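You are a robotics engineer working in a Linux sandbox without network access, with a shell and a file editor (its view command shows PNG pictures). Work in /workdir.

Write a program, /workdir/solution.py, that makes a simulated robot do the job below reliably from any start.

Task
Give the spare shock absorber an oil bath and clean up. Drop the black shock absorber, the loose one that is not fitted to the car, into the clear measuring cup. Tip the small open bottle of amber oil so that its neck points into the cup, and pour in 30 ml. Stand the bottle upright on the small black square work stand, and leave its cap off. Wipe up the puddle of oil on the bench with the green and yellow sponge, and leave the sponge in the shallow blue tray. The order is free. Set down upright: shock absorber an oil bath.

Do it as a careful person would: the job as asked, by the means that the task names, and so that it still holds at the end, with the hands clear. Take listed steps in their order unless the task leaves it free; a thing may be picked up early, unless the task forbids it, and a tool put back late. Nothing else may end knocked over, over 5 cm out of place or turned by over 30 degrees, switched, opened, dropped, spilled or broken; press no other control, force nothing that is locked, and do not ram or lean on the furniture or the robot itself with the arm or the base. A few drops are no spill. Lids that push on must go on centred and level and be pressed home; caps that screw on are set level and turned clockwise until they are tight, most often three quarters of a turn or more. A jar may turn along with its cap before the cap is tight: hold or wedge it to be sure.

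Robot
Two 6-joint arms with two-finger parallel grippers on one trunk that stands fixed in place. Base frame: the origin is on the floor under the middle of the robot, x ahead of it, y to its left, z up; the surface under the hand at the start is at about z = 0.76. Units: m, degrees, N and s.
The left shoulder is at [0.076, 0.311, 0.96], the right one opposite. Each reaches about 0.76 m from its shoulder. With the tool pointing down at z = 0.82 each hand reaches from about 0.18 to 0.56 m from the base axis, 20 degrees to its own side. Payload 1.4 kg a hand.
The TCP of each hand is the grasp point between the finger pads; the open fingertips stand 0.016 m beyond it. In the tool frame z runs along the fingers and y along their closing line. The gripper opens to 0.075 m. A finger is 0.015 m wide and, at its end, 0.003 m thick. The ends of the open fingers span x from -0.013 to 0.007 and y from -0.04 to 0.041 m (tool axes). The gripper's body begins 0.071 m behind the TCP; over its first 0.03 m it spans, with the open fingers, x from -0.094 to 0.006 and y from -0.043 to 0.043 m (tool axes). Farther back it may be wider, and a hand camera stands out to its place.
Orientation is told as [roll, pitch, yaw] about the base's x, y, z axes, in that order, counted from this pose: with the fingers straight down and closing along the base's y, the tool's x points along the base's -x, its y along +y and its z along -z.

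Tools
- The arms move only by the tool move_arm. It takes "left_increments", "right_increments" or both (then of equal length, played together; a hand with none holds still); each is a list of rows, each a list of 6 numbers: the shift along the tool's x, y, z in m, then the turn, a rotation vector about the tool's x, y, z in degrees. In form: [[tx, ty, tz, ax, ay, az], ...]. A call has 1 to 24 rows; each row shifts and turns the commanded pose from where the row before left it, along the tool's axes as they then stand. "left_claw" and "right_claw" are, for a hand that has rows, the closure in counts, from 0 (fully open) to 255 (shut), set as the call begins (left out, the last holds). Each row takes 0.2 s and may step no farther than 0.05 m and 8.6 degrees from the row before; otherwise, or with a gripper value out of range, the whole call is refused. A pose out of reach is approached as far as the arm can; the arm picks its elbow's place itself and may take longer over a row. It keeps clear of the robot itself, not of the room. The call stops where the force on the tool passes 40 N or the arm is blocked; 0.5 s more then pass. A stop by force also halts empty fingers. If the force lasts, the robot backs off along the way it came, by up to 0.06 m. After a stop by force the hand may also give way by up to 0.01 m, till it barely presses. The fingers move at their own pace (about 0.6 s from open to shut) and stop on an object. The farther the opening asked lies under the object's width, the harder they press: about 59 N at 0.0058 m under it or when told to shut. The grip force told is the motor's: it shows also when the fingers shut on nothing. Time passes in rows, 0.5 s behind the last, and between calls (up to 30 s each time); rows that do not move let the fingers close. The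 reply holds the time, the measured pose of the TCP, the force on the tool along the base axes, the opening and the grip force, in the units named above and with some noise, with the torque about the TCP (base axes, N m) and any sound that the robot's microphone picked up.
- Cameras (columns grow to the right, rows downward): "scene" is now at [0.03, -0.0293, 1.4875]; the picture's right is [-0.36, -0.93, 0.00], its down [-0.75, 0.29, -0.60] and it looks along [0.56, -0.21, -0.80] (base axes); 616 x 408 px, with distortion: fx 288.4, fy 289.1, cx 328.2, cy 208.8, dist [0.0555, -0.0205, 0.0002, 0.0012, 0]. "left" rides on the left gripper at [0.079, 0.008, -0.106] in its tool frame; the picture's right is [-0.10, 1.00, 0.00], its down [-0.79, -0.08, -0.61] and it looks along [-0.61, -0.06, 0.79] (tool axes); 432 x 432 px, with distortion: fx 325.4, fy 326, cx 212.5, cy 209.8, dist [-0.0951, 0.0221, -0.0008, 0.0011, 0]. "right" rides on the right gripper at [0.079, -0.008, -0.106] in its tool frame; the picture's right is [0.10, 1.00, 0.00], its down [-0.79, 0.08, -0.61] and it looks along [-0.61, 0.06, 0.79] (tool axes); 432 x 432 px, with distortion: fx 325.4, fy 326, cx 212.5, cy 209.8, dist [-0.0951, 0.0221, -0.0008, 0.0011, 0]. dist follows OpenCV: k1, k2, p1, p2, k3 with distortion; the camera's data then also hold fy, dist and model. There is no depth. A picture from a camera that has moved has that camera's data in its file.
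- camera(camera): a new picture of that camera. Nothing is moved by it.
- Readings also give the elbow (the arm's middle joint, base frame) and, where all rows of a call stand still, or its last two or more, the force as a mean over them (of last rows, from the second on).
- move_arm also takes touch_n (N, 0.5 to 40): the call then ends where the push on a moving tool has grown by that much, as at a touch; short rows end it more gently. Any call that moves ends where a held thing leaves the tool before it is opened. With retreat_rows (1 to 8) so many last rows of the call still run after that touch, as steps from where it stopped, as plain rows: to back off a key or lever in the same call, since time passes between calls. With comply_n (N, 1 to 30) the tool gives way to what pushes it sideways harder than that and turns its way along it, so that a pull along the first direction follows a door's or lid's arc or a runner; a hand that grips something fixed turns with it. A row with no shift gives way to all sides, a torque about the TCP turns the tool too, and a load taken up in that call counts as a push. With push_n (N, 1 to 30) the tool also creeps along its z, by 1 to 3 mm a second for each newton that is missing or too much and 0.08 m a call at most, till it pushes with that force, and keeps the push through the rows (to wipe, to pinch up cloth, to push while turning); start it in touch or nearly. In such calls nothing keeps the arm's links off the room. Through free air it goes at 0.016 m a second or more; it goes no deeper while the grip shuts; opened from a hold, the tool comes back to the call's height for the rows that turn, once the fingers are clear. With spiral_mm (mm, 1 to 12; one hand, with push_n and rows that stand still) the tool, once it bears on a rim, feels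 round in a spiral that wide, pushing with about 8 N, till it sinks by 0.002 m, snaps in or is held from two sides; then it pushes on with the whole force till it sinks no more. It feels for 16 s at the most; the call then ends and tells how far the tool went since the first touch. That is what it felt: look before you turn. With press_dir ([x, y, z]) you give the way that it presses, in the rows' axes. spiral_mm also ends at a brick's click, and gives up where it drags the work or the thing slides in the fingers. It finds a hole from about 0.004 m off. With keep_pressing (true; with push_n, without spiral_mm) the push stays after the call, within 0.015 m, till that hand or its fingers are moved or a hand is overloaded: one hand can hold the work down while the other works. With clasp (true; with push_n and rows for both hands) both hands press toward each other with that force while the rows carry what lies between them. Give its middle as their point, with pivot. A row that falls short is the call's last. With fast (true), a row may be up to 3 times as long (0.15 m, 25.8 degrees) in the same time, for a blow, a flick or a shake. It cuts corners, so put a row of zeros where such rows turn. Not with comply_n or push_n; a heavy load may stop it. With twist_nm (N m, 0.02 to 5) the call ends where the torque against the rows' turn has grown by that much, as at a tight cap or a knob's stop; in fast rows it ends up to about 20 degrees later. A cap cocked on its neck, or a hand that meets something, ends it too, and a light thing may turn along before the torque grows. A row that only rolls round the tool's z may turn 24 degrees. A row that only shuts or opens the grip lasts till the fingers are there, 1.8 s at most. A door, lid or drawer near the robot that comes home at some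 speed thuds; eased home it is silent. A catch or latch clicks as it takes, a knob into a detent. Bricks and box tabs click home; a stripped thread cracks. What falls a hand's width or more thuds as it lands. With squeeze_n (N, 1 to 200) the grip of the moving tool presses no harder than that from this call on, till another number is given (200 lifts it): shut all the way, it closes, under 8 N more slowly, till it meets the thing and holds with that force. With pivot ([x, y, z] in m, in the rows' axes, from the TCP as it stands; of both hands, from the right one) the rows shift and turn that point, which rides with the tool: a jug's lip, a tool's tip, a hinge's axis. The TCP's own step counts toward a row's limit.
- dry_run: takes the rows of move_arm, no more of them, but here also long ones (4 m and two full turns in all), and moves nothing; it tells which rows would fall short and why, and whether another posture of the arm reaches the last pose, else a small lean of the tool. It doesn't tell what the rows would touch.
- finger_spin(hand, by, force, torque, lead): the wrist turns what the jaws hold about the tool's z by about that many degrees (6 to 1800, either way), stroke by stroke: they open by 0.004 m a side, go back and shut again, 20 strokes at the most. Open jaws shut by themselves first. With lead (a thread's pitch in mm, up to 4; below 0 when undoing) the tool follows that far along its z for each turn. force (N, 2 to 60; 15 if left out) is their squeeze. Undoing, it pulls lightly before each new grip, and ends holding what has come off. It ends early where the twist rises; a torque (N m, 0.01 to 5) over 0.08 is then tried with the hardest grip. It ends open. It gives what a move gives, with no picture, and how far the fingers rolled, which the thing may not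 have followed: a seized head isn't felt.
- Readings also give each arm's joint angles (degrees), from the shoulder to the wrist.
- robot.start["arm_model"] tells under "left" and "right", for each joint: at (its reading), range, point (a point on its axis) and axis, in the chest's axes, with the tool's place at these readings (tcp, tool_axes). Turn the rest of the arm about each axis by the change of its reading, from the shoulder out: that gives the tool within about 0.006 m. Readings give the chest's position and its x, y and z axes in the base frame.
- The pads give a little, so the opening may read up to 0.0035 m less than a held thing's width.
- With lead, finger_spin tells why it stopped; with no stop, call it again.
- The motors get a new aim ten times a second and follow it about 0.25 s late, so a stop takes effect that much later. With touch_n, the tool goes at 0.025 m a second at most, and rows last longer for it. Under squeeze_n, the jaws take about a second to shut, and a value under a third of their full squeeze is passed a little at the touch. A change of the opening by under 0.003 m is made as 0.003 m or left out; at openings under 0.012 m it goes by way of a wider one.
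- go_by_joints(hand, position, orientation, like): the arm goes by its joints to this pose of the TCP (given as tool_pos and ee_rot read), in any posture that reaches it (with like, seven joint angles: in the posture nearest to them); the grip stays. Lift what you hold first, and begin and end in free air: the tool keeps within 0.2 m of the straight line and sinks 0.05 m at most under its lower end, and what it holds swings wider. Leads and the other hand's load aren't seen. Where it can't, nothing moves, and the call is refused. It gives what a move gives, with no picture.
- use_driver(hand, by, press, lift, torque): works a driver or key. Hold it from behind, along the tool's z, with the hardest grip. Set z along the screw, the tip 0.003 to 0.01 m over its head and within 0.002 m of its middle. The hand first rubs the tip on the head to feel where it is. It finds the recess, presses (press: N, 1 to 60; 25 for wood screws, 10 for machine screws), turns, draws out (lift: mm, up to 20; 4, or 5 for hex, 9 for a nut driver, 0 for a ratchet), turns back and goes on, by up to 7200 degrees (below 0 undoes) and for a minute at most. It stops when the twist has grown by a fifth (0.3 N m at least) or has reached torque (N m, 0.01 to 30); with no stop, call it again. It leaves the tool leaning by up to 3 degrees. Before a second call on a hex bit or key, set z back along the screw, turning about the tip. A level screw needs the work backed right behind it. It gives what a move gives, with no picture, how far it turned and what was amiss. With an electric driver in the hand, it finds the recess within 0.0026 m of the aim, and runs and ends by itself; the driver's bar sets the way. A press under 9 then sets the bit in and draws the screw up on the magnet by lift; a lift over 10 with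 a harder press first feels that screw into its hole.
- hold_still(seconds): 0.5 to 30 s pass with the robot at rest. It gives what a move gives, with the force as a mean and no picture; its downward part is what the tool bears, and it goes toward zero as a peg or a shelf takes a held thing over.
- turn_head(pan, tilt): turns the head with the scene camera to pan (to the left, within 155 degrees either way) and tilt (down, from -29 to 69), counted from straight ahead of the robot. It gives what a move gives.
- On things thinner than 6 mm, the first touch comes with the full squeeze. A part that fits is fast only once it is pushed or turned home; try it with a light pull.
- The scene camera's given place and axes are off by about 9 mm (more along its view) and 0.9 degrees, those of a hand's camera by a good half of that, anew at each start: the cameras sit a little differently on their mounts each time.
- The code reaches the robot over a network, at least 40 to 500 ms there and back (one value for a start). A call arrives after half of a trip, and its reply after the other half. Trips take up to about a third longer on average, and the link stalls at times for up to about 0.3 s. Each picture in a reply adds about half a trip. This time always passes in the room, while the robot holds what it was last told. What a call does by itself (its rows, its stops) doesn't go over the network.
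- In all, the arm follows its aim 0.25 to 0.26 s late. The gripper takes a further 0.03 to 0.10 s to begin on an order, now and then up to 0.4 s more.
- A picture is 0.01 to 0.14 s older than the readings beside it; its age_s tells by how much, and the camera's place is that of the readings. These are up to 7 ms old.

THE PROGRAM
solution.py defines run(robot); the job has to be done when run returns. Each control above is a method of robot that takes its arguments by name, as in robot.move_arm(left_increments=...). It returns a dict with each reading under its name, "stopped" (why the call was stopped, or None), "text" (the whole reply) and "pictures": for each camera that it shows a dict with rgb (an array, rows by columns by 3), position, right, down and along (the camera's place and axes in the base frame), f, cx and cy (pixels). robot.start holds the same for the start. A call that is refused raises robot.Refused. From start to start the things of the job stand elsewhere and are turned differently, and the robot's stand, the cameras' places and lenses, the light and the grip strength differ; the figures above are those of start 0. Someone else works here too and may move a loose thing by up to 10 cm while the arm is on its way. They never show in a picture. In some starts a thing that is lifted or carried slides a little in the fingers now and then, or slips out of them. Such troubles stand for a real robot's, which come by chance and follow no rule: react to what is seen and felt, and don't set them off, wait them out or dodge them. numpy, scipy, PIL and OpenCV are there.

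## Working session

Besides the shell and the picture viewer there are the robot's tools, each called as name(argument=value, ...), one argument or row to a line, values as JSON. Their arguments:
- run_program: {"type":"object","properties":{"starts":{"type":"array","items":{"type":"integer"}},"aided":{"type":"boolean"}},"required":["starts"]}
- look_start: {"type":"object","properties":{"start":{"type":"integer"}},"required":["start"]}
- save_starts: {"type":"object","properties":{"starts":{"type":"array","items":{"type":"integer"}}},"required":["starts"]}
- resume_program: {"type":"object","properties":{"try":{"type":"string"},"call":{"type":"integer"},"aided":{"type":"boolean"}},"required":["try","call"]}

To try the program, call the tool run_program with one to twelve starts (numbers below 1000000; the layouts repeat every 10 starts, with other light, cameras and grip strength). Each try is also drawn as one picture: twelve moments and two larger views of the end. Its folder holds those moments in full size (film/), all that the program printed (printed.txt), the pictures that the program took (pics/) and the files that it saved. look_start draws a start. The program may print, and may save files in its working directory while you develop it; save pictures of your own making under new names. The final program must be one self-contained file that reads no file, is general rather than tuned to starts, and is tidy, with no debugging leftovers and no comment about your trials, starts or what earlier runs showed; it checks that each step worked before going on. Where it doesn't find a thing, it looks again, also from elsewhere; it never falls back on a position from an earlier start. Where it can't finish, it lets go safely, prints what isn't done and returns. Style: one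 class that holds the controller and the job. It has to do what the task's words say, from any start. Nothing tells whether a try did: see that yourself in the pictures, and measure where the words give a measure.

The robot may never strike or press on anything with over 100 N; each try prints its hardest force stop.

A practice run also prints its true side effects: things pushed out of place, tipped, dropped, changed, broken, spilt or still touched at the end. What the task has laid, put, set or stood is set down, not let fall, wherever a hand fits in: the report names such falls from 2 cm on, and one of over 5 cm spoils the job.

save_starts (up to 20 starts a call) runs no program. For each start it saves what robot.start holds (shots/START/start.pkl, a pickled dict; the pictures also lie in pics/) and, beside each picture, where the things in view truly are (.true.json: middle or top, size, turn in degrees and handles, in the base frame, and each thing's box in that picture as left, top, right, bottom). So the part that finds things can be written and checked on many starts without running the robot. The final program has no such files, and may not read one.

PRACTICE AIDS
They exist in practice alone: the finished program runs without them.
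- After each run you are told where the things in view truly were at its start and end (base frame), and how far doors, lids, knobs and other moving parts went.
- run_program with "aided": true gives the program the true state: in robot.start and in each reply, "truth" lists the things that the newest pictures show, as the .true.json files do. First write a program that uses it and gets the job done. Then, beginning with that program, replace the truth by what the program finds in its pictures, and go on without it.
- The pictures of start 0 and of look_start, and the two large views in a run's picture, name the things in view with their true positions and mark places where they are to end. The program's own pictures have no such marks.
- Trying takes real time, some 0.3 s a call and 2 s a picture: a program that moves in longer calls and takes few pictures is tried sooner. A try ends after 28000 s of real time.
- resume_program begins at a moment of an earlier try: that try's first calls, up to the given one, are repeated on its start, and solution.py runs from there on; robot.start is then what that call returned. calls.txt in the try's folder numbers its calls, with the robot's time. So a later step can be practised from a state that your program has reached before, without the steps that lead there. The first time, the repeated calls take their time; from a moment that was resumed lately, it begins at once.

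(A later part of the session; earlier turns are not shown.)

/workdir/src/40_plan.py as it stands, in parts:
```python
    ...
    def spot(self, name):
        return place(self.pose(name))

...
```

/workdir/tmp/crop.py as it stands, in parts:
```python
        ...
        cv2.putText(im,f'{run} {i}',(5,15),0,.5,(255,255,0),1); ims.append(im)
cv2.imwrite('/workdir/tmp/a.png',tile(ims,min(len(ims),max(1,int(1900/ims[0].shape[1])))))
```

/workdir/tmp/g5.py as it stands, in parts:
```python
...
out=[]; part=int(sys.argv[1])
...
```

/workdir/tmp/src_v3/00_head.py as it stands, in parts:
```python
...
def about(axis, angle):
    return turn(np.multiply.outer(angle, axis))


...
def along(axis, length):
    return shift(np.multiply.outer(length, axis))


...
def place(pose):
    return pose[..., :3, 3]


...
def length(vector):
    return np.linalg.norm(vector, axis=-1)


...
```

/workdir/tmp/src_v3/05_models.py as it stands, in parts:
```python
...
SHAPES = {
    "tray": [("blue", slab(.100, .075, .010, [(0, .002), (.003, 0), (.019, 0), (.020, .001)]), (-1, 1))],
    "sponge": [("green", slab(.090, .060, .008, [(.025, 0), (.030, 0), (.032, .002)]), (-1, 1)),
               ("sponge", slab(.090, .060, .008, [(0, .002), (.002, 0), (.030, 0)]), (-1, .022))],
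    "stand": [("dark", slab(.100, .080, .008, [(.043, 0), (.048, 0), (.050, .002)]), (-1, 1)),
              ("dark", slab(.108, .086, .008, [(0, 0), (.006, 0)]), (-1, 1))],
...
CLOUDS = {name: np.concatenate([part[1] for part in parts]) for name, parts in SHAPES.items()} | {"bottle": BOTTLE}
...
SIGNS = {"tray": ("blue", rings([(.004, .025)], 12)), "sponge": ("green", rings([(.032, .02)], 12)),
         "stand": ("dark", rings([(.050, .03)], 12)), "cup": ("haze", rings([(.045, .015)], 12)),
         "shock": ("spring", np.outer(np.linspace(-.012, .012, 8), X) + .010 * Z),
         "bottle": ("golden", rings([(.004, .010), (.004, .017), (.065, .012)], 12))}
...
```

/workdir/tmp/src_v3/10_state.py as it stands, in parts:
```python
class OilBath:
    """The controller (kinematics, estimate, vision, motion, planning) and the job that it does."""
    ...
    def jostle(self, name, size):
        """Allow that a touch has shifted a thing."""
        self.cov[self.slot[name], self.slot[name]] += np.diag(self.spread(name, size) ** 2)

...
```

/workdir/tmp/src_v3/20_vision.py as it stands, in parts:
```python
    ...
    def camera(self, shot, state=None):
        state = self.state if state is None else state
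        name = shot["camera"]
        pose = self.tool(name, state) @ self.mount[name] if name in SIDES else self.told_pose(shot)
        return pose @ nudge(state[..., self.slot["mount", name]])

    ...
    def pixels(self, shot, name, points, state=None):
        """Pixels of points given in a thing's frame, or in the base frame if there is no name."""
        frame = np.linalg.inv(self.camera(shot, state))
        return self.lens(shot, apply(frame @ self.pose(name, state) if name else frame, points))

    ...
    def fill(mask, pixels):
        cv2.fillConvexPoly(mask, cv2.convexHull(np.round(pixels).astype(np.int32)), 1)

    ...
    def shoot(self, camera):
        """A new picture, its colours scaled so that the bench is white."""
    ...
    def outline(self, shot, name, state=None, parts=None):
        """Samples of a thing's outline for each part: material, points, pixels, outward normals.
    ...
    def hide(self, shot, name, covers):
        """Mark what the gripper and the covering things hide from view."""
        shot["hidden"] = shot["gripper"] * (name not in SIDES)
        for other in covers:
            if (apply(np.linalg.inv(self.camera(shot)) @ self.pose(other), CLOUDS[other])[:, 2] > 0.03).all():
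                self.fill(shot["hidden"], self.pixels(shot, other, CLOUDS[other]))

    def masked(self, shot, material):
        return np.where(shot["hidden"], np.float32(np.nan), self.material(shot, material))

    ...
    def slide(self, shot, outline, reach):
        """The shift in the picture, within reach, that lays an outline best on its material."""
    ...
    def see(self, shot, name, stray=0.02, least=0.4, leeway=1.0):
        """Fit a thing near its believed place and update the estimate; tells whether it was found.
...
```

run_program(
  starts=[190,191,192,193,194,195,196,197,198,199],
  aided=false,
)

```text
start 190: the program ran to its end; ended at 315 s after 161 calls; force stops 0; side effects: none; picture: runs/033_start190/film.png
truly, at the start (base frame, m): shock absorber middle [0.368, 0.114, 0.768], turned 28.0 degrees; measuring cup middle [0.504, 0.145, 0.79], turned 62.0 degrees; shock oil bottle middle [0.584, -0.058, 0.814], turned -125.0 degrees; car work stand top [0.62, 0.1, 0.81], turned 180.0 degrees; sponge middle [0.422, -0.133, 0.776]; parts tray middle [0.564, -0.188, 0.77], turned 76.0 degrees; battery pack middle [0.655, -0.17, 0.771], turned -94.0 degrees; motor wire middle [0.686, -0.412, 0.762], turned -90.0 degrees; electric motor middle [0.755, -0.32, 0.787], turned -90.0 degrees; battery pack middle [0.725, -0.16, 0.771], turned -87.0 degrees; electric motor middle [0.755, -0.38, 0.787], turned -90.0 degrees; oil bottle cap middle [0.66, -0.02, 0.768], turned -90.0 degrees; car work stand middle [0.62, 0.1, 0.785], turned -90.0 degrees; charger mode dial middle [0.831, -0.235, 0.81], turned to 0.0 degrees (shut 0.0, open 120.0)
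truly, at the end (base frame, m): shock absorber middle [0.514, 0.142, 0.793], turned -174.0 degrees; measuring cup middle [0.505, 0.145, 0.79], turned 62.0 degrees; shock oil bottle middle [0.619, 0.098, 0.864], turned -80.0 degrees; car work stand top [0.62, 0.1, 0.81], turned -180.0 degrees; sponge middle [0.566, -0.195, 0.781]; parts tray middle [0.564, -0.195, 0.77], turned 78.0 degrees
truly, parts that move: charger mode dial turns from 0 (shut) to 120 (open) degrees: 0 at the start, 0 to 0 on the way, 0 at the end; front left car wheel turns from 0 (shut) to 360 (open) degrees: -0 at the start, -0 to -0 on the way, -0 at the end; left steering hub turns from -18 (shut) to 18 (open) degrees: -0 at the start, -0 to -0 on the way, -0 at the end; front suspension arm turns from 0 (shut) to 6 (open) degrees: -0 at the start, -0 to -0 on the way, -0 at the end; front suspension arm turns from 0 (shut) to 6 (open) degrees: -0 at the start, -0 to -0 on the way, -0 at the end; right steering hub turns from -18 (shut) to 18 (open) degrees: -0 at the start, -0 to -0 on the way, -0 at the end; front right car wheel turns from 0 (shut) to 360 (open) degrees: -0 at the start, -0 to -0 on the way, -0 at the end; charger start key slides from 0 (shut) to 2 (open) mm: -0 at the start, -0 to -0 on the way, -0 at the end
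bathe_shock: the shock slipped from the fingers
The cup was last measured at 29.4 ml of oil.

start 191: the program ran to its end; ended at 347 s after 175 calls; force stops 0; side effects: none; picture: runs/033_start191/film.png
truly, at the start (base frame, m): shock absorber middle [0.545, 0.268, 0.768], turned -149.0 degrees; measuring cup middle [0.442, 0.188, 0.79], turned 85.0 degrees; shock oil bottle middle [0.62, 0.008, 0.814], turned 174.0 degrees; car work stand top [0.67, 0.15, 0.81], turned -180.0 degrees; sponge middle [0.434, -0.069, 0.776]; parts tray middle [0.593, -0.101, 0.77], turned -51.0 degrees; motor wire middle [0.701, -0.362, 0.762], turned -80.0 degrees; motor wire middle [0.736, -0.362, 0.762], turned -90.0 degrees; solder reel middle [0.715, -0.456, 0.772], turned -90.0 degrees; battery pack middle [0.705, -0.12, 0.771], turned -94.0 degrees; electric motor middle [0.805, -0.33, 0.787], turned -90.0 degrees; electric motor middle [0.805, -0.27, 0.787], turned -90.0 degrees; battery pack middle [0.775, -0.11, 0.771], turned -87.0 degrees
truly, at the end (base frame, m): shock absorber middle [0.455, 0.186, 0.794], turned 6.0 degrees; measuring cup middle [0.444, 0.188, 0.79], turned 86.0 degrees; shock oil bottle middle [0.669, 0.146, 0.864], turned -178.0 degrees; car work stand top [0.67, 0.15, 0.81], turned -180.0 degrees; sponge middle [0.585, -0.096, 0.781]; parts tray middle [0.583, -0.098, 0.77], turned -51.0 degrees
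truly, parts that move: front left car wheel turns from 0 (shut) to 360 (open) degrees: -0 at the start, -0 to -0 on the way, -0 at the end; front suspension arm turns from 0 (shut) to 6 (open) degrees: -0 at the start, -0 to -0 on the way, -0 at the end; front suspension arm turns from 0 (shut) to 6 (open) degrees: -0 at the start, -0 to -0 on the way, -0 at the end; front right car wheel turns from 0 (shut) to 360 (open) degrees: -0 at the start, -0 to -0 on the way, -0 at the end; right steering hub turns from -18 (shut) to 18 (open) degrees: -0 at the start, -0 to -0 on the way, -0 at the end; left steering hub turns from -18 (shut) to 18 (open) degrees: -0 at the start, -0 to -0 on the way, -0 at the end; charger mode dial turns from 0 (shut) to 120 (open) degrees: 0 at the start, 0 to 0 on the way, 0 at the end; motor shaft turns from 0 (shut) to 360 (open) degrees: 0 at the start, 0 to 0 on the way, 0 at the end
bathe_shock: the shock slipped from the fingers
The cup was last measured at 29.5 ml of oil.

start 192: the program ran to its end; ended at 317 s after 188 calls; force stops 0; side effects: none; picture: runs/033_start192/film.png
truly, at the start (base frame, m): shock absorber middle [0.506, 0.197, 0.768], turned -7.0 degrees; measuring cup middle [0.558, 0.275, 0.79], turned 0.0 degrees; shock oil bottle middle [0.575, -0.028, 0.814], turned 178.0 degrees; car work stand top [0.67, 0.1, 0.81], turned 180.0 degrees; sponge middle [0.421, -0.134, 0.776]; parts tray middle [0.549, -0.167, 0.77], turned -51.0 degrees; battery pack middle [0.705, -0.17, 0.771], turned -94.0 degrees; battery pack middle [0.775, -0.16, 0.771], turned -87.0 degrees; electric motor middle [0.805, -0.32, 0.787], turned -90.0 degrees; electric motor middle [0.805, -0.38, 0.787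], turned -90.0 degrees; oil bottle cap middle [0.71, -0.02, 0.768], turned -90.0 degrees
truly, at the end (base frame, m): shock absorber middle [0.57, 0.274, 0.794], turned -148.0 degrees; measuring cup middle [0.559, 0.275, 0.79], turned 0.0 degrees; shock oil bottle middle [0.667, 0.096, 0.864], turned -164.0 degrees; car work stand top [0.67, 0.1, 0.81], turned 180.0 degrees; sponge middle [0.611, -0.173, 0.78]; parts tray middle [0.61, -0.174, 0.77], turned -56.0 degrees
truly, parts that move: front left car wheel turns from 0 (shut) to 360 (open) degrees: -0 at the start, -0 to -0 on the way, -0 at the end; front suspension arm turns from 0 (shut) to 6 (open) degrees: -0 at the start, -0 to -0 on the way, -0 at the end; front suspension arm turns from 0 (shut) to 6 (open) degrees: -0 at the start, -0 to -0 on the way, -0 at the end; front right car wheel turns from 0 (shut) to 360 (open) degrees: -0 at the start, -0 to -0 on the way, -0 at the end; right steering hub turns from -18 (shut) to 18 (open) degrees: -0 at the start, -0 to -0 on the way, -0 at the end; left steering hub turns from -18 (shut) to 18 (open) degrees: -0 at the start, -0 to -0 on the way, -0 at the end; motor shaft turns from 0 (shut) to 360 (open) degrees: 0 at the start, 0 to 0 on the way, 0 at the end; front suspension arm turns from 0 (shut) to 6 (open) degrees: -0 at the start, -0 to -0 on the way, -0 at the end
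stow_sponge: the sponge lies askew on the tray
The cup was last measured at 29.3 ml of oil.

start 193: the program ran to its end; ended at 252 s after 144 calls; force stops 0; side effects: none; picture: runs/033_start193/film.png
truly, at the start (base frame, m): shock absorber middle [0.381, 0.145, 0.768], turned 108.0 degrees; measuring cup middle [0.497, 0.216, 0.79], turned -168.0 degrees; shock oil bottle middle [0.521, 0.111, 0.814], turned -24.0 degrees; car work stand top [0.62, 0.1, 0.81], turned 180.0 degrees; sponge middle [0.428, -0.181, 0.776]; parts tray middle [0.555, -0.15, 0.77], turned -167.0 degrees; battery pack middle [0.655, -0.17, 0.771], turned -94.0 degrees; solder reel middle [0.665, -0.506, 0.772], turned -90.0 degrees; electric motor middle [0.755, -0.32, 0.787], turned -90.0 degrees; battery pack middle [0.725, -0.16, 0.771], turned -87.0 degrees; electric motor middle [0.755, -0.38, 0.787], turned -90.0 degrees; oil bottle cap middle [0.66, -0.02, 0.768], turned -90.0 degrees; car work stand middle [0.62, 0.1, 0.785], turned -90.0 degrees; charger mode dial middle [0.831, -0.235, 0.81], turned to 0.0 degrees (shut 0.0, open 120.0)
truly, at the end (base frame, m): shock absorber middle [0.501, 0.217, 0.788], turned -6.0 degrees; measuring cup middle [0.498, 0.216, 0.79], turned -168.0 degrees; shock oil bottle middle [0.618, 0.104, 0.864], turned -65.0 degrees; car work stand top [0.62, 0.1, 0.81], turned -180.0 degrees; sponge middle [0.551, -0.152, 0.781]; parts tray middle [0.551, -0.151, 0.77], turned -167.0 degrees
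truly, parts that move: charger mode dial turns from 0 (shut) to 120 (open) degrees: 0 at the start, 0 to 0 on the way, 0 at the end; front left car wheel turns from 0 (shut) to 360 (open) degrees: -0 at the start, -0 to -0 on the way, -0 at the end; front suspension arm turns from 0 (shut) to 6 (open) degrees: -0 at the start, -0 to -0 on the way, -0 at the end; left steering hub turns from -18 (shut) to 18 (open) degrees: -0 at the start, -0 to -0 on the way, -0 at the end; front suspension arm turns from 0 (shut) to 6 (open) degrees: -0 at the start, -0 to -0 on the way, -0 at the end; right steering hub turns from -18 (shut) to 18 (open) degrees: -0 at the start, -0 to -0 on the way, -0 at the end; front right car wheel turns from 0 (shut) to 360 (open) degrees: -0 at the start, -0 to -0 on the way, -0 at the end; kitchen scale tare button slides from 0 (shut) to 2 (open) mm: -0 at the start, -0 to -0 on the way, -0 at the end
The cup was last measured at 29.6 ml of oil.

start 194: the program ran to its end; ended at 284 s after 169 calls; force stops 0; side effects: none; picture: runs/033_start194/film.png
truly, at the start (base frame, m): shock absorber middle [0.467, 0.166, 0.768], turned 20.0 degrees; measuring cup middle [0.585, 0.138, 0.79], turned -154.0 degrees; shock oil bottle middle [0.64, -0.057, 0.814], turned -15.0 degrees; car work stand top [0.72, 0.05, 0.81], turned 180.0 degrees; sponge middle [0.466, -0.14, 0.776]; parts tray middle [0.621, -0.187, 0.77], turned 110.0 degrees
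truly, at the end (base frame, m): shock absorber middle [0.599, 0.136, 0.794], turned -173.0 degrees; measuring cup middle [0.588, 0.138, 0.79], turned -153.0 degrees; shock oil bottle middle [0.708, 0.055, 0.864], turned 15.0 degrees; car work stand top [0.72, 0.05, 0.81], turned 180.0 degrees; sponge middle [0.618, -0.197, 0.78]; parts tray middle [0.616, -0.197, 0.77], turned 112.0 degrees
truly, parts that move: front left car wheel turns from 0 (shut) to 360 (open) degrees: -0 at the start, -0 to -0 on the way, -0 at the end; front suspension arm turns from 0 (shut) to 6 (open) degrees: -0 at the start, -0 to -0 on the way, -0 at the end; left steering hub turns from -18 (shut) to 18 (open) degrees: -0 at the start, -0 to -0 on the way, -0 at the end; front suspension arm turns from 0 (shut) to 6 (open) degrees: -0 at the start, -0 to -0 on the way, -0 at the end; front right car wheel turns from 0 (shut) to 360 (open) degrees: -0 at the start, -0 to -0 on the way, -0 at the end; right steering hub turns from -18 (shut) to 18 (open) degrees: -0 at the start, -0 to -0 on the way, -0 at the end; kitchen scale tare button slides from 0 (shut) to 2 (open) mm: -0 at the start, -0 to -0 on the way, -0 at the end; charger mode dial turns from 0 (shut) to 120 (open) degrees: 0 at the start, 0 to 0 on the way, 0 at the end
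The cup was last measured at 31.0 ml of oil.

start 195: the program ran to its end; ended at 271 s after 155 calls; force stops 0; side effects: none; picture: runs/033_start195/film.png
truly, at the start (base frame, m): shock absorber middle [0.473, 0.273, 0.768], turned -126.0 degrees; measuring cup middle [0.614, 0.314, 0.79], turned 127.0 degrees; shock oil bottle middle [0.655, 0.027, 0.814], turned -92.0 degrees; car work stand top [0.72, 0.15, 0.81], turned 180.0 degrees; sponge middle [0.547, -0.027, 0.776]; parts tray middle [0.632, -0.148, 0.77], turned 164.0 degrees; solder reel middle [0.765, -0.456, 0.772], turned -90.0 degrees; battery pack middle [0.755, -0.12, 0.771], turned -94.0 degrees
truly, at the end (base frame, m): shock absorber middle [0.628, 0.313, 0.794], turned 28.0 degrees; measuring cup middle [0.617, 0.313, 0.79], turned 127.0 degrees; shock oil bottle middle [0.721, 0.149, 0.864], turned -80.0 degrees; car work stand top [0.72, 0.15, 0.81], turned 180.0 degrees; sponge middle [0.63, -0.138, 0.78]; parts tray middle [0.629, -0.14, 0.77], turned 162.0 degrees
truly, parts that move: front left car wheel turns from 0 (shut) to 360 (open) degrees: -0 at the start, -0 to -0 on the way, -0 at the end; left steering hub turns from -18 (shut) to 18 (open) degrees: -0 at the start, -0 to -0 on the way, -0 at the end; front suspension arm turns from 0 (shut) to 6 (open) degrees: -0 at the start, -0 to -0 on the way, -0 at the end; front suspension arm turns from 0 (shut) to 6 (open) degrees: -0 at the start, -0 to -0 on the way, -0 at the end; right steering hub turns from -18 (shut) to 18 (open) degrees: -0 at the start, -0 to -0 on the way, -0 at the end; front right car wheel turns from 0 (shut) to 360 (open) degrees: -0 at the start, -0 to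 -0 on the way, -0 at the end; charger mode dial turns from 0 (shut) to 120 (open) degrees: 0 at the start, 0 to 0 on the way, 0 at the end; front suspension arm turns from 0 (shut) to 6 (open) degrees: -0 at the start, -0 to -0 on the way, -0 at the end
The cup was last measured at 29.8 ml of oil.

start 196: the program ran to its end; ended at 296 s after 172 calls; force stops 0; side effects: none; picture: runs/033_start196/film.png
truly, at the start (base frame, m): shock absorber middle [0.466, 0.08, 0.768], turned -9.0 degrees; measuring cup middle [0.569, 0.163, 0.79], turned 62.0 degrees; shock oil bottle middle [0.652, -0.041, 0.814], turned 143.0 degrees; car work stand top [0.72, 0.05, 0.81], turned 180.0 degrees; sponge middle [0.482, -0.202, 0.776]; parts tray middle [0.653, -0.199, 0.77], turned 38.0 degrees
truly, at the end (base frame, m): shock absorber middle [0.58, 0.161, 0.792], turned -177.0 degrees; measuring cup middle [0.572, 0.163, 0.79], turned 59.0 degrees; shock oil bottle middle [0.721, 0.046, 0.864], turned 166.0 degrees; car work stand top [0.72, 0.05, 0.81], turned 180.0 degrees; sponge middle [0.652, -0.205, 0.78]; parts tray middle [0.65, -0.204, 0.77], turned 40.0 degrees
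truly, parts that move: front left car wheel turns from 0 (shut) to 360 (open) degrees: -0 at the start, -0 to -0 on the way, -0 at the end; front suspension arm turns from 0 (shut) to 6 (open) degrees: -0 at the start, -0 to -0 on the way, -0 at the end; left steering hub turns from -18 (shut) to 18 (open) degrees: -0 at the start, -0 to -0 on the way, -0 at the end; front suspension arm turns from 0 (shut) to 6 (open) degrees: -0 at the start, -0 to -0 on the way, -0 at the end; right steering hub turns from -18 (shut) to 18 (open) degrees: -0 at the start, -0 to -0 on the way, -0 at the end; front right car wheel turns from 0 (shut) to 360 (open) degrees: -0 at the start, -0 to -0 on the way, -0 at the end; kitchen scale tare button slides from 0 (shut) to 2 (open) mm: -0 at the start, -0 to -0 on the way, -0 at the end; charger mode dial turns from 0 (shut) to 120 (open) degrees: 0 at the start, 0 to 0 on the way, 0 at the end
The cup was last measured at 29.4 ml of oil.

start 197: the program ran to its end; ended at 244 s after 149 calls; force stops 0; side effects: none; picture: runs/033_start197/film.png
truly, at the start (base frame, m): shock absorber middle [0.379, 0.201, 0.768], turned 53.0 degrees; measuring cup middle [0.49, 0.159, 0.79], turned -122.0 degrees; shock oil bottle middle [0.508, -0.114, 0.814], turned -109.0 degrees; car work stand top [0.62, 0.1, 0.81], turned 180.0 degrees; sponge middle [0.389, -0.087, 0.776]; parts tray middle [0.458, -0.22, 0.77], turned -108.0 degrees; car work stand middle [0.62, 0.1, 0.785], turned -90.0 degrees
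truly, at the end (base frame, m): shock absorber middle [0.504, 0.154, 0.794], turned -172.0 degrees; measuring cup middle [0.495, 0.158, 0.79], turned -122.0 degrees; shock oil bottle middle [0.619, 0.099, 0.864], turned -65.0 degrees; car work stand top [0.62, 0.1, 0.81], turned 180.0 degrees; sponge middle [0.457, -0.225, 0.78]; parts tray middle [0.457, -0.225, 0.77], turned -108.0 degrees
truly, parts that move: front left car wheel turns from 0 (shut) to 360 (open) degrees: -0 at the start, -0 to -0 on the way, -0 at the end; left steering hub turns from -18 (shut) to 18 (open) degrees: -0 at the start, -0 to -0 on the way, -0 at the end; front suspension arm turns from 0 (shut) to 6 (open) degrees: -0 at the start, -0 to -0 on the way, -0 at the end; front suspension arm turns from 0 (shut) to 6 (open) degrees: -0 at the start, -0 to -0 on the way, -0 at the end; front right car wheel turns from 0 (shut) to 360 (open) degrees: -0 at the start, -0 to -0 on the way, -0 at the end; right steering hub turns from -18 (shut) to 18 (open) degrees: -0 at the start, -0 to -0 on the way, -0 at the end; kitchen scale tare button slides from 0 (shut) to 2 (open) mm: -0 at the start, -0 to -0 on the way, -0 at the end; charger mode dial turns from 0 (shut) to 120 (open) degrees: 0 at the start, 0 to 0 on the way, 0 at the end
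The cup was last measured at 29.3 ml of oil.

start 198: the program ran to its end; ended at 247 s after 154 calls; force stops 0; side effects: none; picture: runs/033_start198/film.png
truly, at the start (base frame, m): shock absorber middle [0.387, 0.299, 0.768], turned -100.0 degrees; measuring cup middle [0.494, 0.248, 0.79], turned -74.0 degrees; shock oil bottle middle [0.565, 0.025, 0.814], turned -147.0 degrees; car work stand top [0.62, 0.15, 0.81], turned 180.0 degrees; sponge middle [0.436, -0.04, 0.776]; parts tray middle [0.52, -0.2, 0.77], turned -157.0 degrees; motor wire middle [0.651, -0.362, 0.762], turned -80.0 degrees; battery pack middle [0.655, -0.12, 0.771], turned -94.0 degrees; electric motor middle [0.755, -0.33, 0.787], turned -90.0 degrees; electric motor middle [0.755, -0.27, 0.787], turned -90.0 degrees; battery pack middle [0.725, -0.11, 0.771], turned -87.0 degrees; car work stand middle [0.62, 0.15, 0.785], turned -90.0 degrees; white-rimmed spare wheel middle [0.66, -0.63, 0.774], turned -90.0 degrees; oil bottle cap middle [0.66, 0.03, 0.768], turned -90.0 degrees
truly, at the end (base frame, m): shock absorber middle [0.506, 0.249, 0.793], turned 21.0 degrees; measuring cup middle [0.496, 0.248, 0.79], turned -74.0 degrees; shock oil bottle middle [0.622, 0.15, 0.864], turned -119.0 degrees; car work stand top [0.62, 0.15, 0.81], turned 180.0 degrees; sponge middle [0.516, -0.2, 0.78]; parts tray middle [0.515, -0.2, 0.77], turned -159.0 degrees
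truly, parts that move: front left car wheel turns from 0 (shut) to 360 (open) degrees: -0 at the start, -0 to -0 on the way, -0 at the end; front suspension arm turns from 0 (shut) to 6 (open) degrees: -0 at the start, -0 to -0 on the way, -0 at the end; front suspension arm turns from 0 (shut) to 6 (open) degrees: -0 at the start, -0 to -0 on the way, -0 at the end; right steering hub turns from -18 (shut) to 18 (open) degrees: -0 at the start, -0 to -0 on the way, -0 at the end; front right car wheel turns from 0 (shut) to 360 (open) degrees: -0 at the start, -0 to -0 on the way, -0 at the end; left steering hub turns from -18 (shut) to 18 (open) degrees: -0 at the start, -0 to -0 on the way, -0 at the end; charger mode dial turns from 0 (shut) to 120 (open) degrees: 0 at the start, 0 to 0 on the way, 0 at the end; charger start key slides from 0 (shut) to 2 (open) mm: -0 at the start, -0 to -0 on the way, -0 at the end
The cup was last measured at 29.6 ml of oil.

start 199: the program ran to its end; ended at 416 s after 195 calls; force stops 0; side effects: none; picture: runs/033_start199/film.png
truly, at the start (base frame, m): shock absorber middle [0.436, 0.103, 0.768], turned -36.0 degrees; measuring cup middle [0.537, 0.173, 0.79], turned 72.0 degrees; shock oil bottle middle [0.635, -0.054, 0.814], turned -162.0 degrees; car work stand top [0.67, 0.05, 0.81], turned 180.0 degrees; sponge middle [0.426, -0.165, 0.776]; parts tray middle [0.592, -0.305, 0.77], turned 67.0 degrees
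truly, at the end (base frame, m): shock absorber middle [0.548, 0.169, 0.794], turned -164.0 degrees; measuring cup middle [0.538, 0.173, 0.79], turned 72.0 degrees; shock oil bottle middle [0.668, 0.051, 0.864], turned 176.0 degrees; car work stand top [0.67, 0.05, 0.81], turned 180.0 degrees; sponge middle [0.604, -0.319, 0.785]; parts tray middle [0.579, -0.213, 0.77], turned 64.0 degrees
truly, parts that move: front left car wheel turns from 0 (shut) to 360 (open) degrees: -0 at the start, -0 to -0 on the way, -0 at the end; front suspension arm turns from 0 (shut) to 6 (open) degrees: -0 at the start, -0 to -0 on the way, -0 at the end; front suspension arm turns from 0 (shut) to 6 (open) degrees: -0 at the start, -0 to -0 on the way, -0 at the end; front right car wheel turns from 0 (shut) to 360 (open) degrees: -0 at the start, -0 to -0 on the way, -0 at the end; right steering hub turns from -18 (shut) to 18 (open) degrees: -0 at the start, -0 to -0 on the way, -0 at the end; kitchen scale tare button slides from 0 (shut) to 2 (open) mm: -0 at the start, -0 to -0 on the way, -0 at the end; left steering hub turns from -18 (shut) to 18 (open) degrees: -0 at the start, -0 to -0 on the way, -0 at the end; charger mode dial turns from 0 (shut) to 120 (open) degrees: 0 at the start, 0 to 0 on the way, 0 at the end
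seat_sponge: the sponge still rests on the rim
seat_sponge: the sponge still rests on the rim
seat_sponge: the sponge still rests on the rim
The cup was last measured at 29.4 ml of oil.
Not done: the sponge does not lie flat in the tray.
```

```bash
cd /workdir; ls runs/033_start199/pics | grep png | sed -n 8,32p | tr '\n' ' '; echo;  ls runs/033_start192/pics | grep png | sed -n 8,28p | tr '\n' ' '; cat > tmp/pt.py <<'E'
"""pt.py RUN first count [cols] [size]: tile the program's pictures"""
import sys,glob,cv2,numpy as np
fs=sorted(glob.glob(f'/workdir/runs/{sys.argv[1]}/pics/*.png')); a=int(sys.argv[2]); n=int(sys.argv[3]); c=int(sys.argv[4]) if len(sys.argv)>4 else 5; S=int(sys.argv[5]) if len(sys.argv)>5 else 330
ims=[]
for f in [f for f in fs if int(f.split('/')[-1][:3])>=a][:n]:
    im=cv2.imread(f)
    if 'scene' in f: im=im[90:330,220:460]
    im=cv2.resize(im,(S,S),interpolation=cv2.INTER_AREA); cv2.putText(im,f.split('/')[-1][:-4],(4,16),0,.55,(0,0,255),2); ims.append(im)
while len(ims)%c: ims.append(0*ims[0])
cv2.imwrite('/workdir/tmp/a.png',np.vstack([np.hstack(ims[i:i+c]) for i in range(0,len(ims),c)]))
E
python3 tmp/pt.py 033_start199 36 10
```

```text
017_right.png 020_right.png 023_right.png 025_right.png 030_right.png 039_right.png 043_scene.png 045_right.png 048_right.png 057_right.png 062_scene.png 064_right.png 074_right.png 079_scene.png 081_left.png 084_left.png 086_left.png 094_left.png 099_right.png 102_right.png 103_left.png 105_right.png 106_left.png 108_right.png 109_left.png 
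017_right.png 019_right.png 022_right.png 024_right.png 029_right.png 037_right.png 041_scene.png 043_right.png 046_right.png 054_right.png 060_scene.png 062_scene.png 064_scene.png 066_left.png 070_right.png 073_right.png 081_right.png 083_right.png 088_right.png 097_right.png 102_scene.png 
```

View /workdir/tmp/a.png

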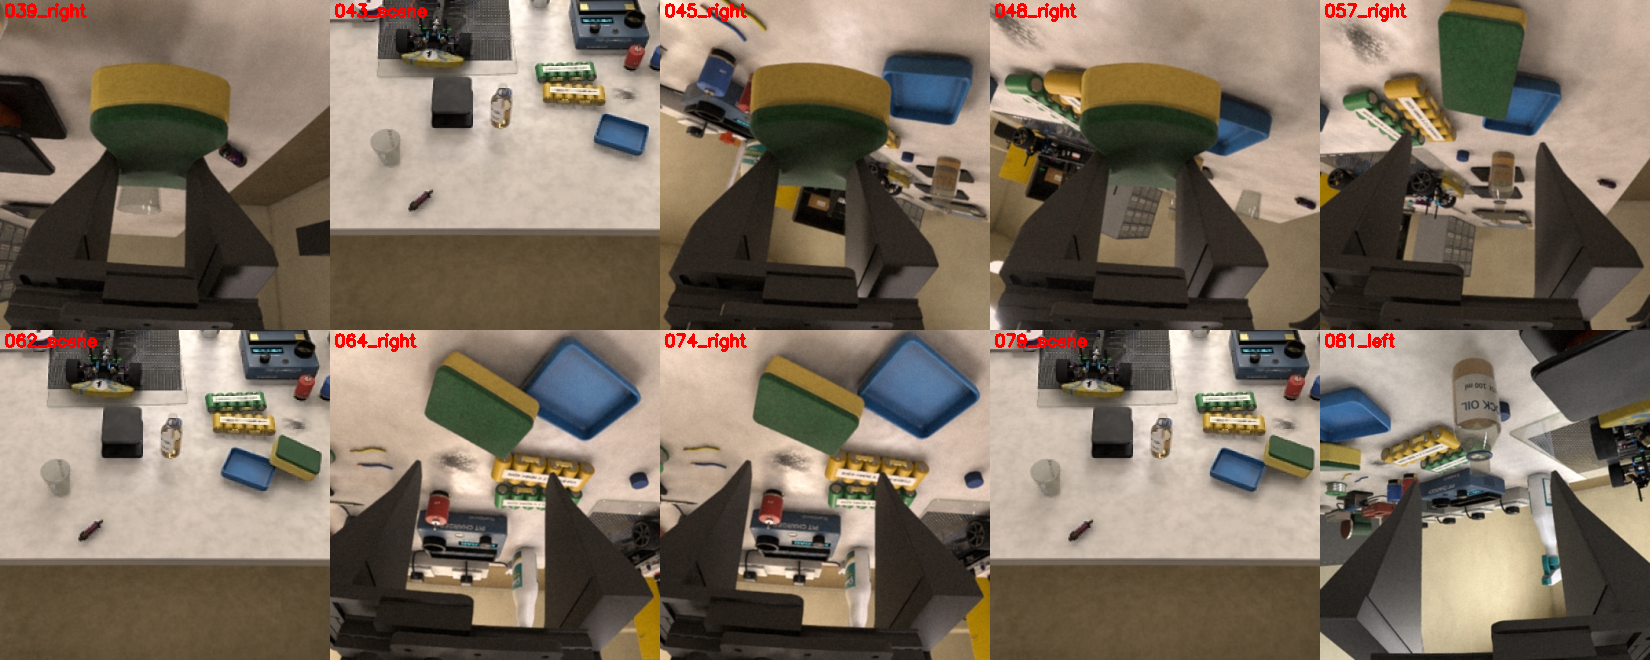

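```bash
cd /workdir/tmp; cat > h1.py <<'E'
from off import *
import copy
from concurrent.futures import ProcessPoolExecutor
KEYS=('state','cov','anchor','holder','reading','posture','white','done','support','misses','puddle','poured')
def restore(L,e):
    j=OilBath(types.SimpleNamespace(start=L['start'])); j.info={}
    def note(k,*a):
        if k=='see': j.info.update(q=a[4],s=a[5])
        if k=='unmoved': j.info['u']=a[0]
    j.note=note
    sn=copy.deepcopy(e[2])
    for k in KEYS:
        if k in sn: setattr(j,k,sn[k])
    p=L['pics'][e[1]]; j.robot=types.SimpleNamespace(camera=lambda camera:{'pictures':{camera:{k:v for k,v in p.items() if k!='camera'}}})
    return j,j.shoot(p['camera'])
def hovers(L,d):
    log=L['log']; sh=[e for e in log if e[0]=='shoot']
    for load,target,cam in(('sponge','tray','right'),('bottle','stand','left'),('shock','cup','left')):
        es=[e for e in sh if e[2]['holder'].get(load)==cam and L['pics'][e[1]]['camera']==cam]
        if not es: continue
        if load=='shock':
            if d.split('/')[-1]<'030': continue
            yield load,target,'hover',es[-2]; yield load,target,'entry',es[-1]
        else: yield load,target,'hover',es[-1]
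def check(j,shot,target):
    j.info.clear(); ok=j.see(shot,target,0.005,0.3,leeway=0.01); return ok,j.info.get('q',0)
def one(d):
    L=pickle.load(open(d+'/log.pkl','rb')); out=[]
    for load,target,kind,e in hovers(L,d):
        j,shot=restore(L,e)
        if load!='shock': j.jostle(load,.1); j.see(shot,load,stray=.01)
        st,cov,an=j.state.copy(),j.cov.copy(),j.anchor[target]
        ok,q=check(j,shot,target); vis=j.outline(shot,target)[1]; fp=[]
        for r in(.03,.06,.09):
            for a in range(0,360,60):
                j.state,j.cov=st.copy(),cov.copy(); j.anchor[target]=about(Z,a)@along(X,r)@about(Z,-a)@an
                o,qq=check(j,shot,target); fp.append(qq*o)
        out.append((target+' '+kind,d.split('/')[-1],e[1],ok,q,vis,fp))
    return out
if __name__=='__main__':
    ds=[d for d in sorted(glob.glob('/workdir/runs/02[1-9]*')+glob.glob('/workdir/runs/03*')) if glob.glob(d+'/log.pkl')]
    R=[r for o in ProcessPoolExecutor(4).map(one,ds) for r in o]
    for k in sorted({r[0] for r in R}):
        S=[r for r in R if r[0]==k]; fp=np.array([r[6] for r in S])
        print(k,len(S),'ok',sum(r[3] for r in S),'q',np.percentile([r[4] for r in S],[0,10,50,90]),'vis',np.percentile([r[5] for r in S],[0,10,50,90]),'fp',(fp>0).sum(),fp.size,np.sort(fp[fp>0])[-6:])
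        print('   ',[(r[1],r[2],round(r[4],2),round(r[5],2)) for r in S if not r[3]][:8])
E
time OMP_NUM_THREADS=1 python3 h1.py
```

```text
cup entry 10 ok 10 q [0.513 0.542 0.621 0.79 ] vis [0.614 0.614 0.693 0.83 ] fp 18 180 [0.383 0.392 0.412 0.412 0.422 0.431]
    []
cup hover 10 ok 10 q [0.539 0.549 0.649 0.919] vis [0.357 0.37  0.429 0.46 ] fp 10 180 [0.365 0.38  0.396 0.409 0.427 0.475]
    []
stand hover 51 ok 3 q [0. 0. 0. 0.] vis [0.086 0.157 0.229 0.286] fp 2 918 [0.337 0.419]
    [('021_start73', 39, 0, np.float64(0.24)), ('021_start80', 37, 0, np.float64(0.24)), ('021_start81', 37, 0, np.float64(0.21)), ('021_start82', 37, 0, np.float64(0.29)), ('021_start83', 37, 0, np.float64(0.29)), ('021_start86', 39, 0, np.float64(0.19)), ('021_start87', 37, 0, np.float64(0.29)), ('021_start89', 43, 0, np.float64(0.2))]
tray hover 52 ok 36 q [0.    0.    0.797 0.9  ] vis [0.229 0.257 0.379 0.543] fp 28 936 [0.552 0.553 0.559 0.599 0.605 0.619]
    [('021_start82', 12, 0, np.float64(0.24)), ('023_start102', 17, 0, np.float64(0.27)), ('024_start102', 12, 0, np.float64(0.27)), ('025_start130', 12, 0, np.float64(0.23)), ('025_start132', 12, 0, np.float64(0.24)), ('025_start133', 12, 0, np.float64(0.29)), ('025_start137', 12, 0, np.float64(0.24)), ('025_start138', 12, 0, np.float64(0.26))]
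real	0m27.768s
user	0m50.823s
sys	0m2.043s
```

```bash
cd /workdir/tmp; cat > h2.py <<'E'
from h1 import *
import cv2
ims={'tray':[],'stand':[],'cup':[]}
for d in ['030_start171','030_start174','030_start175','030_start177','030_start179']:
    L=pickle.load(open(f'/workdir/runs/{d}/log.pkl','rb'))
    for load,target,kind,e in hovers(L,d):
        if kind!='hover' or target=='cup': continue
        j,shot=restore(L,e)
        j.jostle(load,.1); j.see(shot,load,stray=.01); j.see(shot,target,0.005,0.3,leeway=0.01)
        im=shot['rgb'][...,::-1].copy(); im[shot['hidden']>0]=im[shot['hidden']>0]//2+np.array([0,0,50],np.uint8)
        for p in j.pixels(shot,target,CLOUDS[target]): cv2.circle(im,tuple(p.round().astype(int)),1,(0,255,0),-1)
        ims[target].append(cv2.resize(im[:330],None,fx=.8,fy=.8,interpolation=cv2.INTER_AREA))
cv2.imwrite('a.png',np.vstack([np.hstack(ims[k]) for k in('tray','stand')]))
E
python3 h2.py
```

```text
(no output)
```

View /workdir/tmp/a.png

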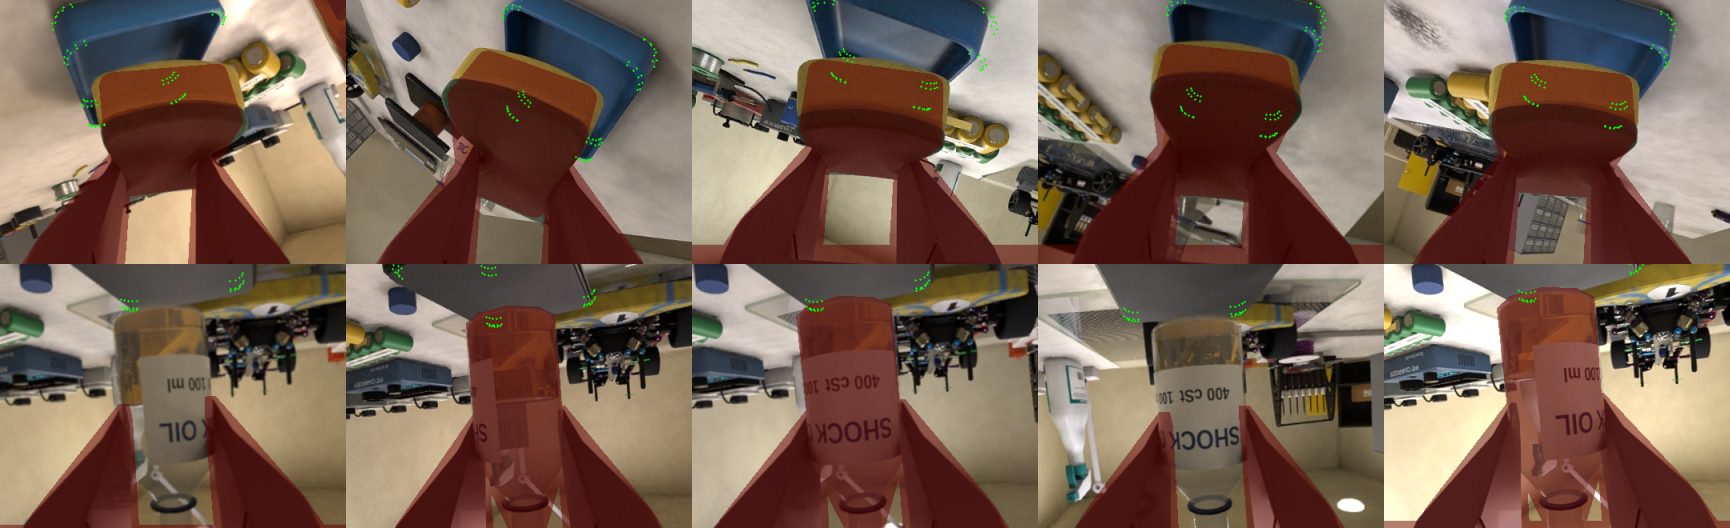

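```bash
cd /workdir/tmp; cat > h3.py <<'E'
from h1 import *
import cv2
def scores(j,shot,name):
    j.hide(shot,name,j.holder)
    outline,vis=j.outline(shot,name)
    depth=length(j.spot(name)-place(j.camera(shot)))
    S=j.slide(shot,outline,0.008*shot['f']/depth)[1] if outline else -1
    m=np.zeros(shot['gripper'].shape,np.uint8); j.fill(m,j.pixels(shot,name,SHAPES[name][0][1]))
    v=j.masked(shot,SIGNS[name][0])[m>0]; v=v[np.isfinite(v)]
    return S,(v.mean() if len(v) else -1)
def one(d):
    L=pickle.load(open(d+'/log.pkl','rb')); out=[]
    for load,target,kind,e in hovers(L,d):
        j,shot=restore(L,e)
        if load!='shock': j.jostle(load,.1); j.see(shot,load,stray=.01)
        an=j.anchor[target]; t=scores(j,shot,target); fp=[]
        for r in(.03,.05,.07,.1):
            for a in range(0,360,45):
                j.anchor[target]=about(Z,a)@along(X,r)@about(Z,-a)@an
                fp.append(scores(j,shot,target))
        out.append((target+' '+kind,d.split('/')[-1],t,np.array(fp).reshape(4,8,2)))
    return out
if __name__=='__main__':
    ds=[d for d in sorted(glob.glob('/workdir/runs/02[1-9]*')+glob.glob('/workdir/runs/03*')) if glob.glob(d+'/log.pkl')]
    R=[r for o in ProcessPoolExecutor(4).map(one,ds) for r in o]
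    pickle.dump(R,open('h3.pkl','wb')); np.set_printoptions(precision=2)
    for k in sorted({r[0] for r in R}):
        S=[r for r in R if r[0]==k]; t=np.array([r[2] for r in S]); fp=np.array([r[3] for r in S])
        for i,n in enumerate('SA'):
            print(k,n,'true',np.percentile(t[:,i],[0,5,10,50]),'false(50,80,95,100) by r',*[np.percentile(fp[:,r,:,i],[50,80,95,100]) for r in range(4)])
E
time OMP_NUM_THREADS=1 python3 h3.py
```

```text
cup entry S true [0.23 0.23 0.24 0.43] false(50,80,95,100) by r [0.11 0.23 0.31 0.4 ] [0.09 0.21 0.31 0.55] [0.08 0.21 0.33 0.47] [0.1  0.2  0.31 0.36]
cup entry A true [0.41 0.42 0.43 0.52] false(50,80,95,100) by r [0.48 0.53 0.64 0.77] [0.43 0.55 0.69 0.83] [0.34 0.53 0.71 0.96] [0.22 0.53 0.66 0.88]
cup hover S true [0.4  0.44 0.49 0.57] false(50,80,95,100) by r [0.17 0.28 0.35 0.53] [0.16 0.26 0.42 0.52] [0.04 0.14 0.2  0.43] [0.01 0.1  0.21 0.41]
cup hover A true [0.58 0.58 0.59 0.77] false(50,80,95,100) by r [0.6  0.77 0.93 0.98] [0.47 0.71 0.91 1.  ] [0.27 0.54 0.86 1.  ] [0.06 0.32 0.61 0.85]
stand hover S true [0.27 0.35 0.4  0.67] false(50,80,95,100) by r [0.24 0.41 0.52 0.62] [0.12 0.3  0.51 0.96] [0.1  0.23 0.47 1.  ] [0.08 0.19 0.51 0.81]
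stand hover A true [0.55 0.68 0.71 0.86] false(50,80,95,100) by r [0.69 0.83 0.95 1.  ] [0.57 0.78 0.97 1.  ] [0.37 0.63 0.92 1.  ] [0.11 0.41 0.58 0.9 ]
tray hover S true [0.57 0.6  0.64 0.75] false(50,80,95,100) by r [0.06 0.2  0.62 0.93] [0.03 0.1  0.46 0.81] [0.06 0.13 0.24 0.75] [0.   0.1  0.21 0.37]
tray hover A true [0.59 0.61 0.66 0.83] false(50,80,95,100) by r [0.51 0.63 0.77 0.82] [0.32 0.5  0.71 0.81] [0.16 0.39 0.67 0.78] [0.   0.26 0.76 1.  ]
real	0m16.190s
user	0m29.979s
sys	0m1.082s
```

```bash
cd /workdir/tmp; cat > h4.py <<'E'
from h1 import *
def cases(L):
    sh=[e for e in L['log'] if e[0]=='shoot']; cam=lambda e:L['pics'][e[1]]['camera']
    g=[e for e in sh if cam(e)=='right' and e[2]['holder'].get('bottle')=='left']
    if len(g)>2: yield 'gauge1','cup',g[1]; yield 'gauge2','cup',g[2]; yield 'gaugeN','cup',g[-1]
    t=[e for e in sh if cam(e)=='right' and e[2]['support'].get('sponge')=='tray' and 'stow_sponge' not in e[2]['done']]
    if t: yield 'stowed','tray',t[-1]
    c=[e for e in sh if cam(e)=='left' and e[2]['support'].get('shock')=='cup']
    if c: yield 'bathed','cup',c[0]
def one(d):
    L=pickle.load(open(d+'/log.pkl','rb')); out=[]
    for kind,target,e in cases(L):
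        j,shot=restore(L,e)
        if kind=='stowed': j.see(shot,'sponge')
        if kind=='bathed': j.see(shot,'left',stray=0)
        st,cov,an=j.state.copy(),j.cov.copy(),j.anchor[target]; true=j.spot(target)
        def chk():
            j.info.clear(); ok=j.see(shot,target,0.005,0.3,leeway=0.01 if kind=='bathed' else 1); return ok*j.info.get('q',0)
        q=chk(); fp=[]
        for r in(.03,.06,.09):
            for a in range(0,360,30):
                j.state,j.cov=st.copy(),cov.copy(); j.anchor[target]=about(Z,a)@along(X,r)@about(Z,-a)@an
                qq=chk(); fp.append(qq*(length(j.spot(target)-true)>.012))
        out.append((kind,d.split('/')[-1],q,fp))
    return out
if __name__=='__main__':
    ds=[d for d in sorted(glob.glob('/workdir/runs/02[1-9]*')+glob.glob('/workdir/runs/03*')) if glob.glob(d+'/log.pkl')]
    R=[r for o in ProcessPoolExecutor(4).map(one,ds) for r in o]; np.set_printoptions(precision=2)
    for k in sorted({r[0] for r in R}):
        S=[r for r in R if r[0]==k]; fp=np.array([r[3] for r in S])
        print(k,len(S),'lowest q',np.sort([r[2] for r in S])[:7],'false share >.3 .4 .5 .6',np.array([(fp>t).mean()*100 for t in(.3,.4,.5,.6)]))
E
time OMP_NUM_THREADS=1 python3 h4.py; cd ..; python3 tmp/pt.py 033_start192 43 10 5 300
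```

```text
concurrent.futures.process._RemoteTraceback: 
"""
Traceback (most recent call last):
  File "/workdir/tmp/h4.py", line 13, in one
    j,shot=restore(L,e)
           ~~~~~~~^^^^^
  File "/workdir/tmp/h1.py", line 6, in restore
    j=OilBath(types.SimpleNamespace(start=L['start'])); j.info={}
  File "<string>", line 220, in __init__
KeyError: 'left'
"""

The above exception was the direct cause of the following exception:

Traceback (most recent call last):
  File "/workdir/tmp/h4.py", line 28, in <module>
    R=[r for o in ProcessPoolExecutor(4).map(one,ds) for r in o]; np.set_printoptions(precision=2)
                  ~~~~~~~~~~~~~~~~~~~~~~~~~~^^^^^^^^
KeyError: 'left'

real	2m25.188s
user	4m43.010s
sys	0m1.609s
```

View /workdir/tmp/a.png

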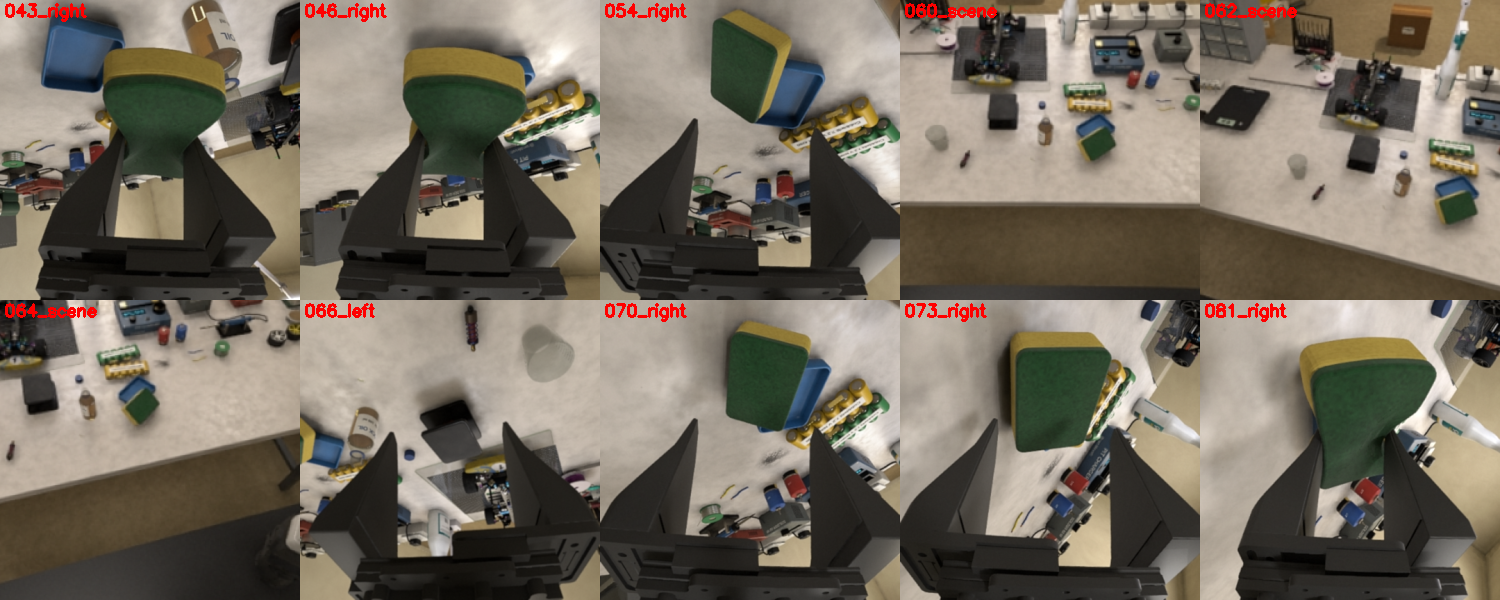

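```bash
cd /workdir/tmp; sed -i "s/^    for kind,target,e in cases(L):/    if 'left' not in L['start']['pictures']: return []\n    for kind,target,e in cases(L):/" h4.py; time OMP_NUM_THREADS=1 python3 h4.py 2>&1 | tail
```

```text
bathed 50 lowest q [0.   0.38 0.44 0.47 0.49 0.51 0.52] false share >.3 .4 .5 .6 [0.44 0.   0.   0.  ]
gauge1 51 lowest q [0.67 0.67 0.69 0.69 0.7  0.71 0.72] false share >.3 .4 .5 .6 [32.63 12.09  1.31  0.22]
gauge2 51 lowest q [0.67 0.7  0.71 0.72 0.73 0.73 0.73] false share >.3 .4 .5 .6 [32.46 10.95  0.6   0.11]
gaugeN 51 lowest q [0.41 0.42 0.44 0.45 0.46 0.47 0.49] false share >.3 .4 .5 .6 [17.21  3.54  0.38  0.11]
stowed 52 lowest q [0.   0.   0.35 0.39 0.4  0.43 0.49] false share >.3 .4 .5 .6 [8.01 2.94 1.18 0.59]
real	2m43.588s
user	5m19.377s
sys	0m1.619s
```

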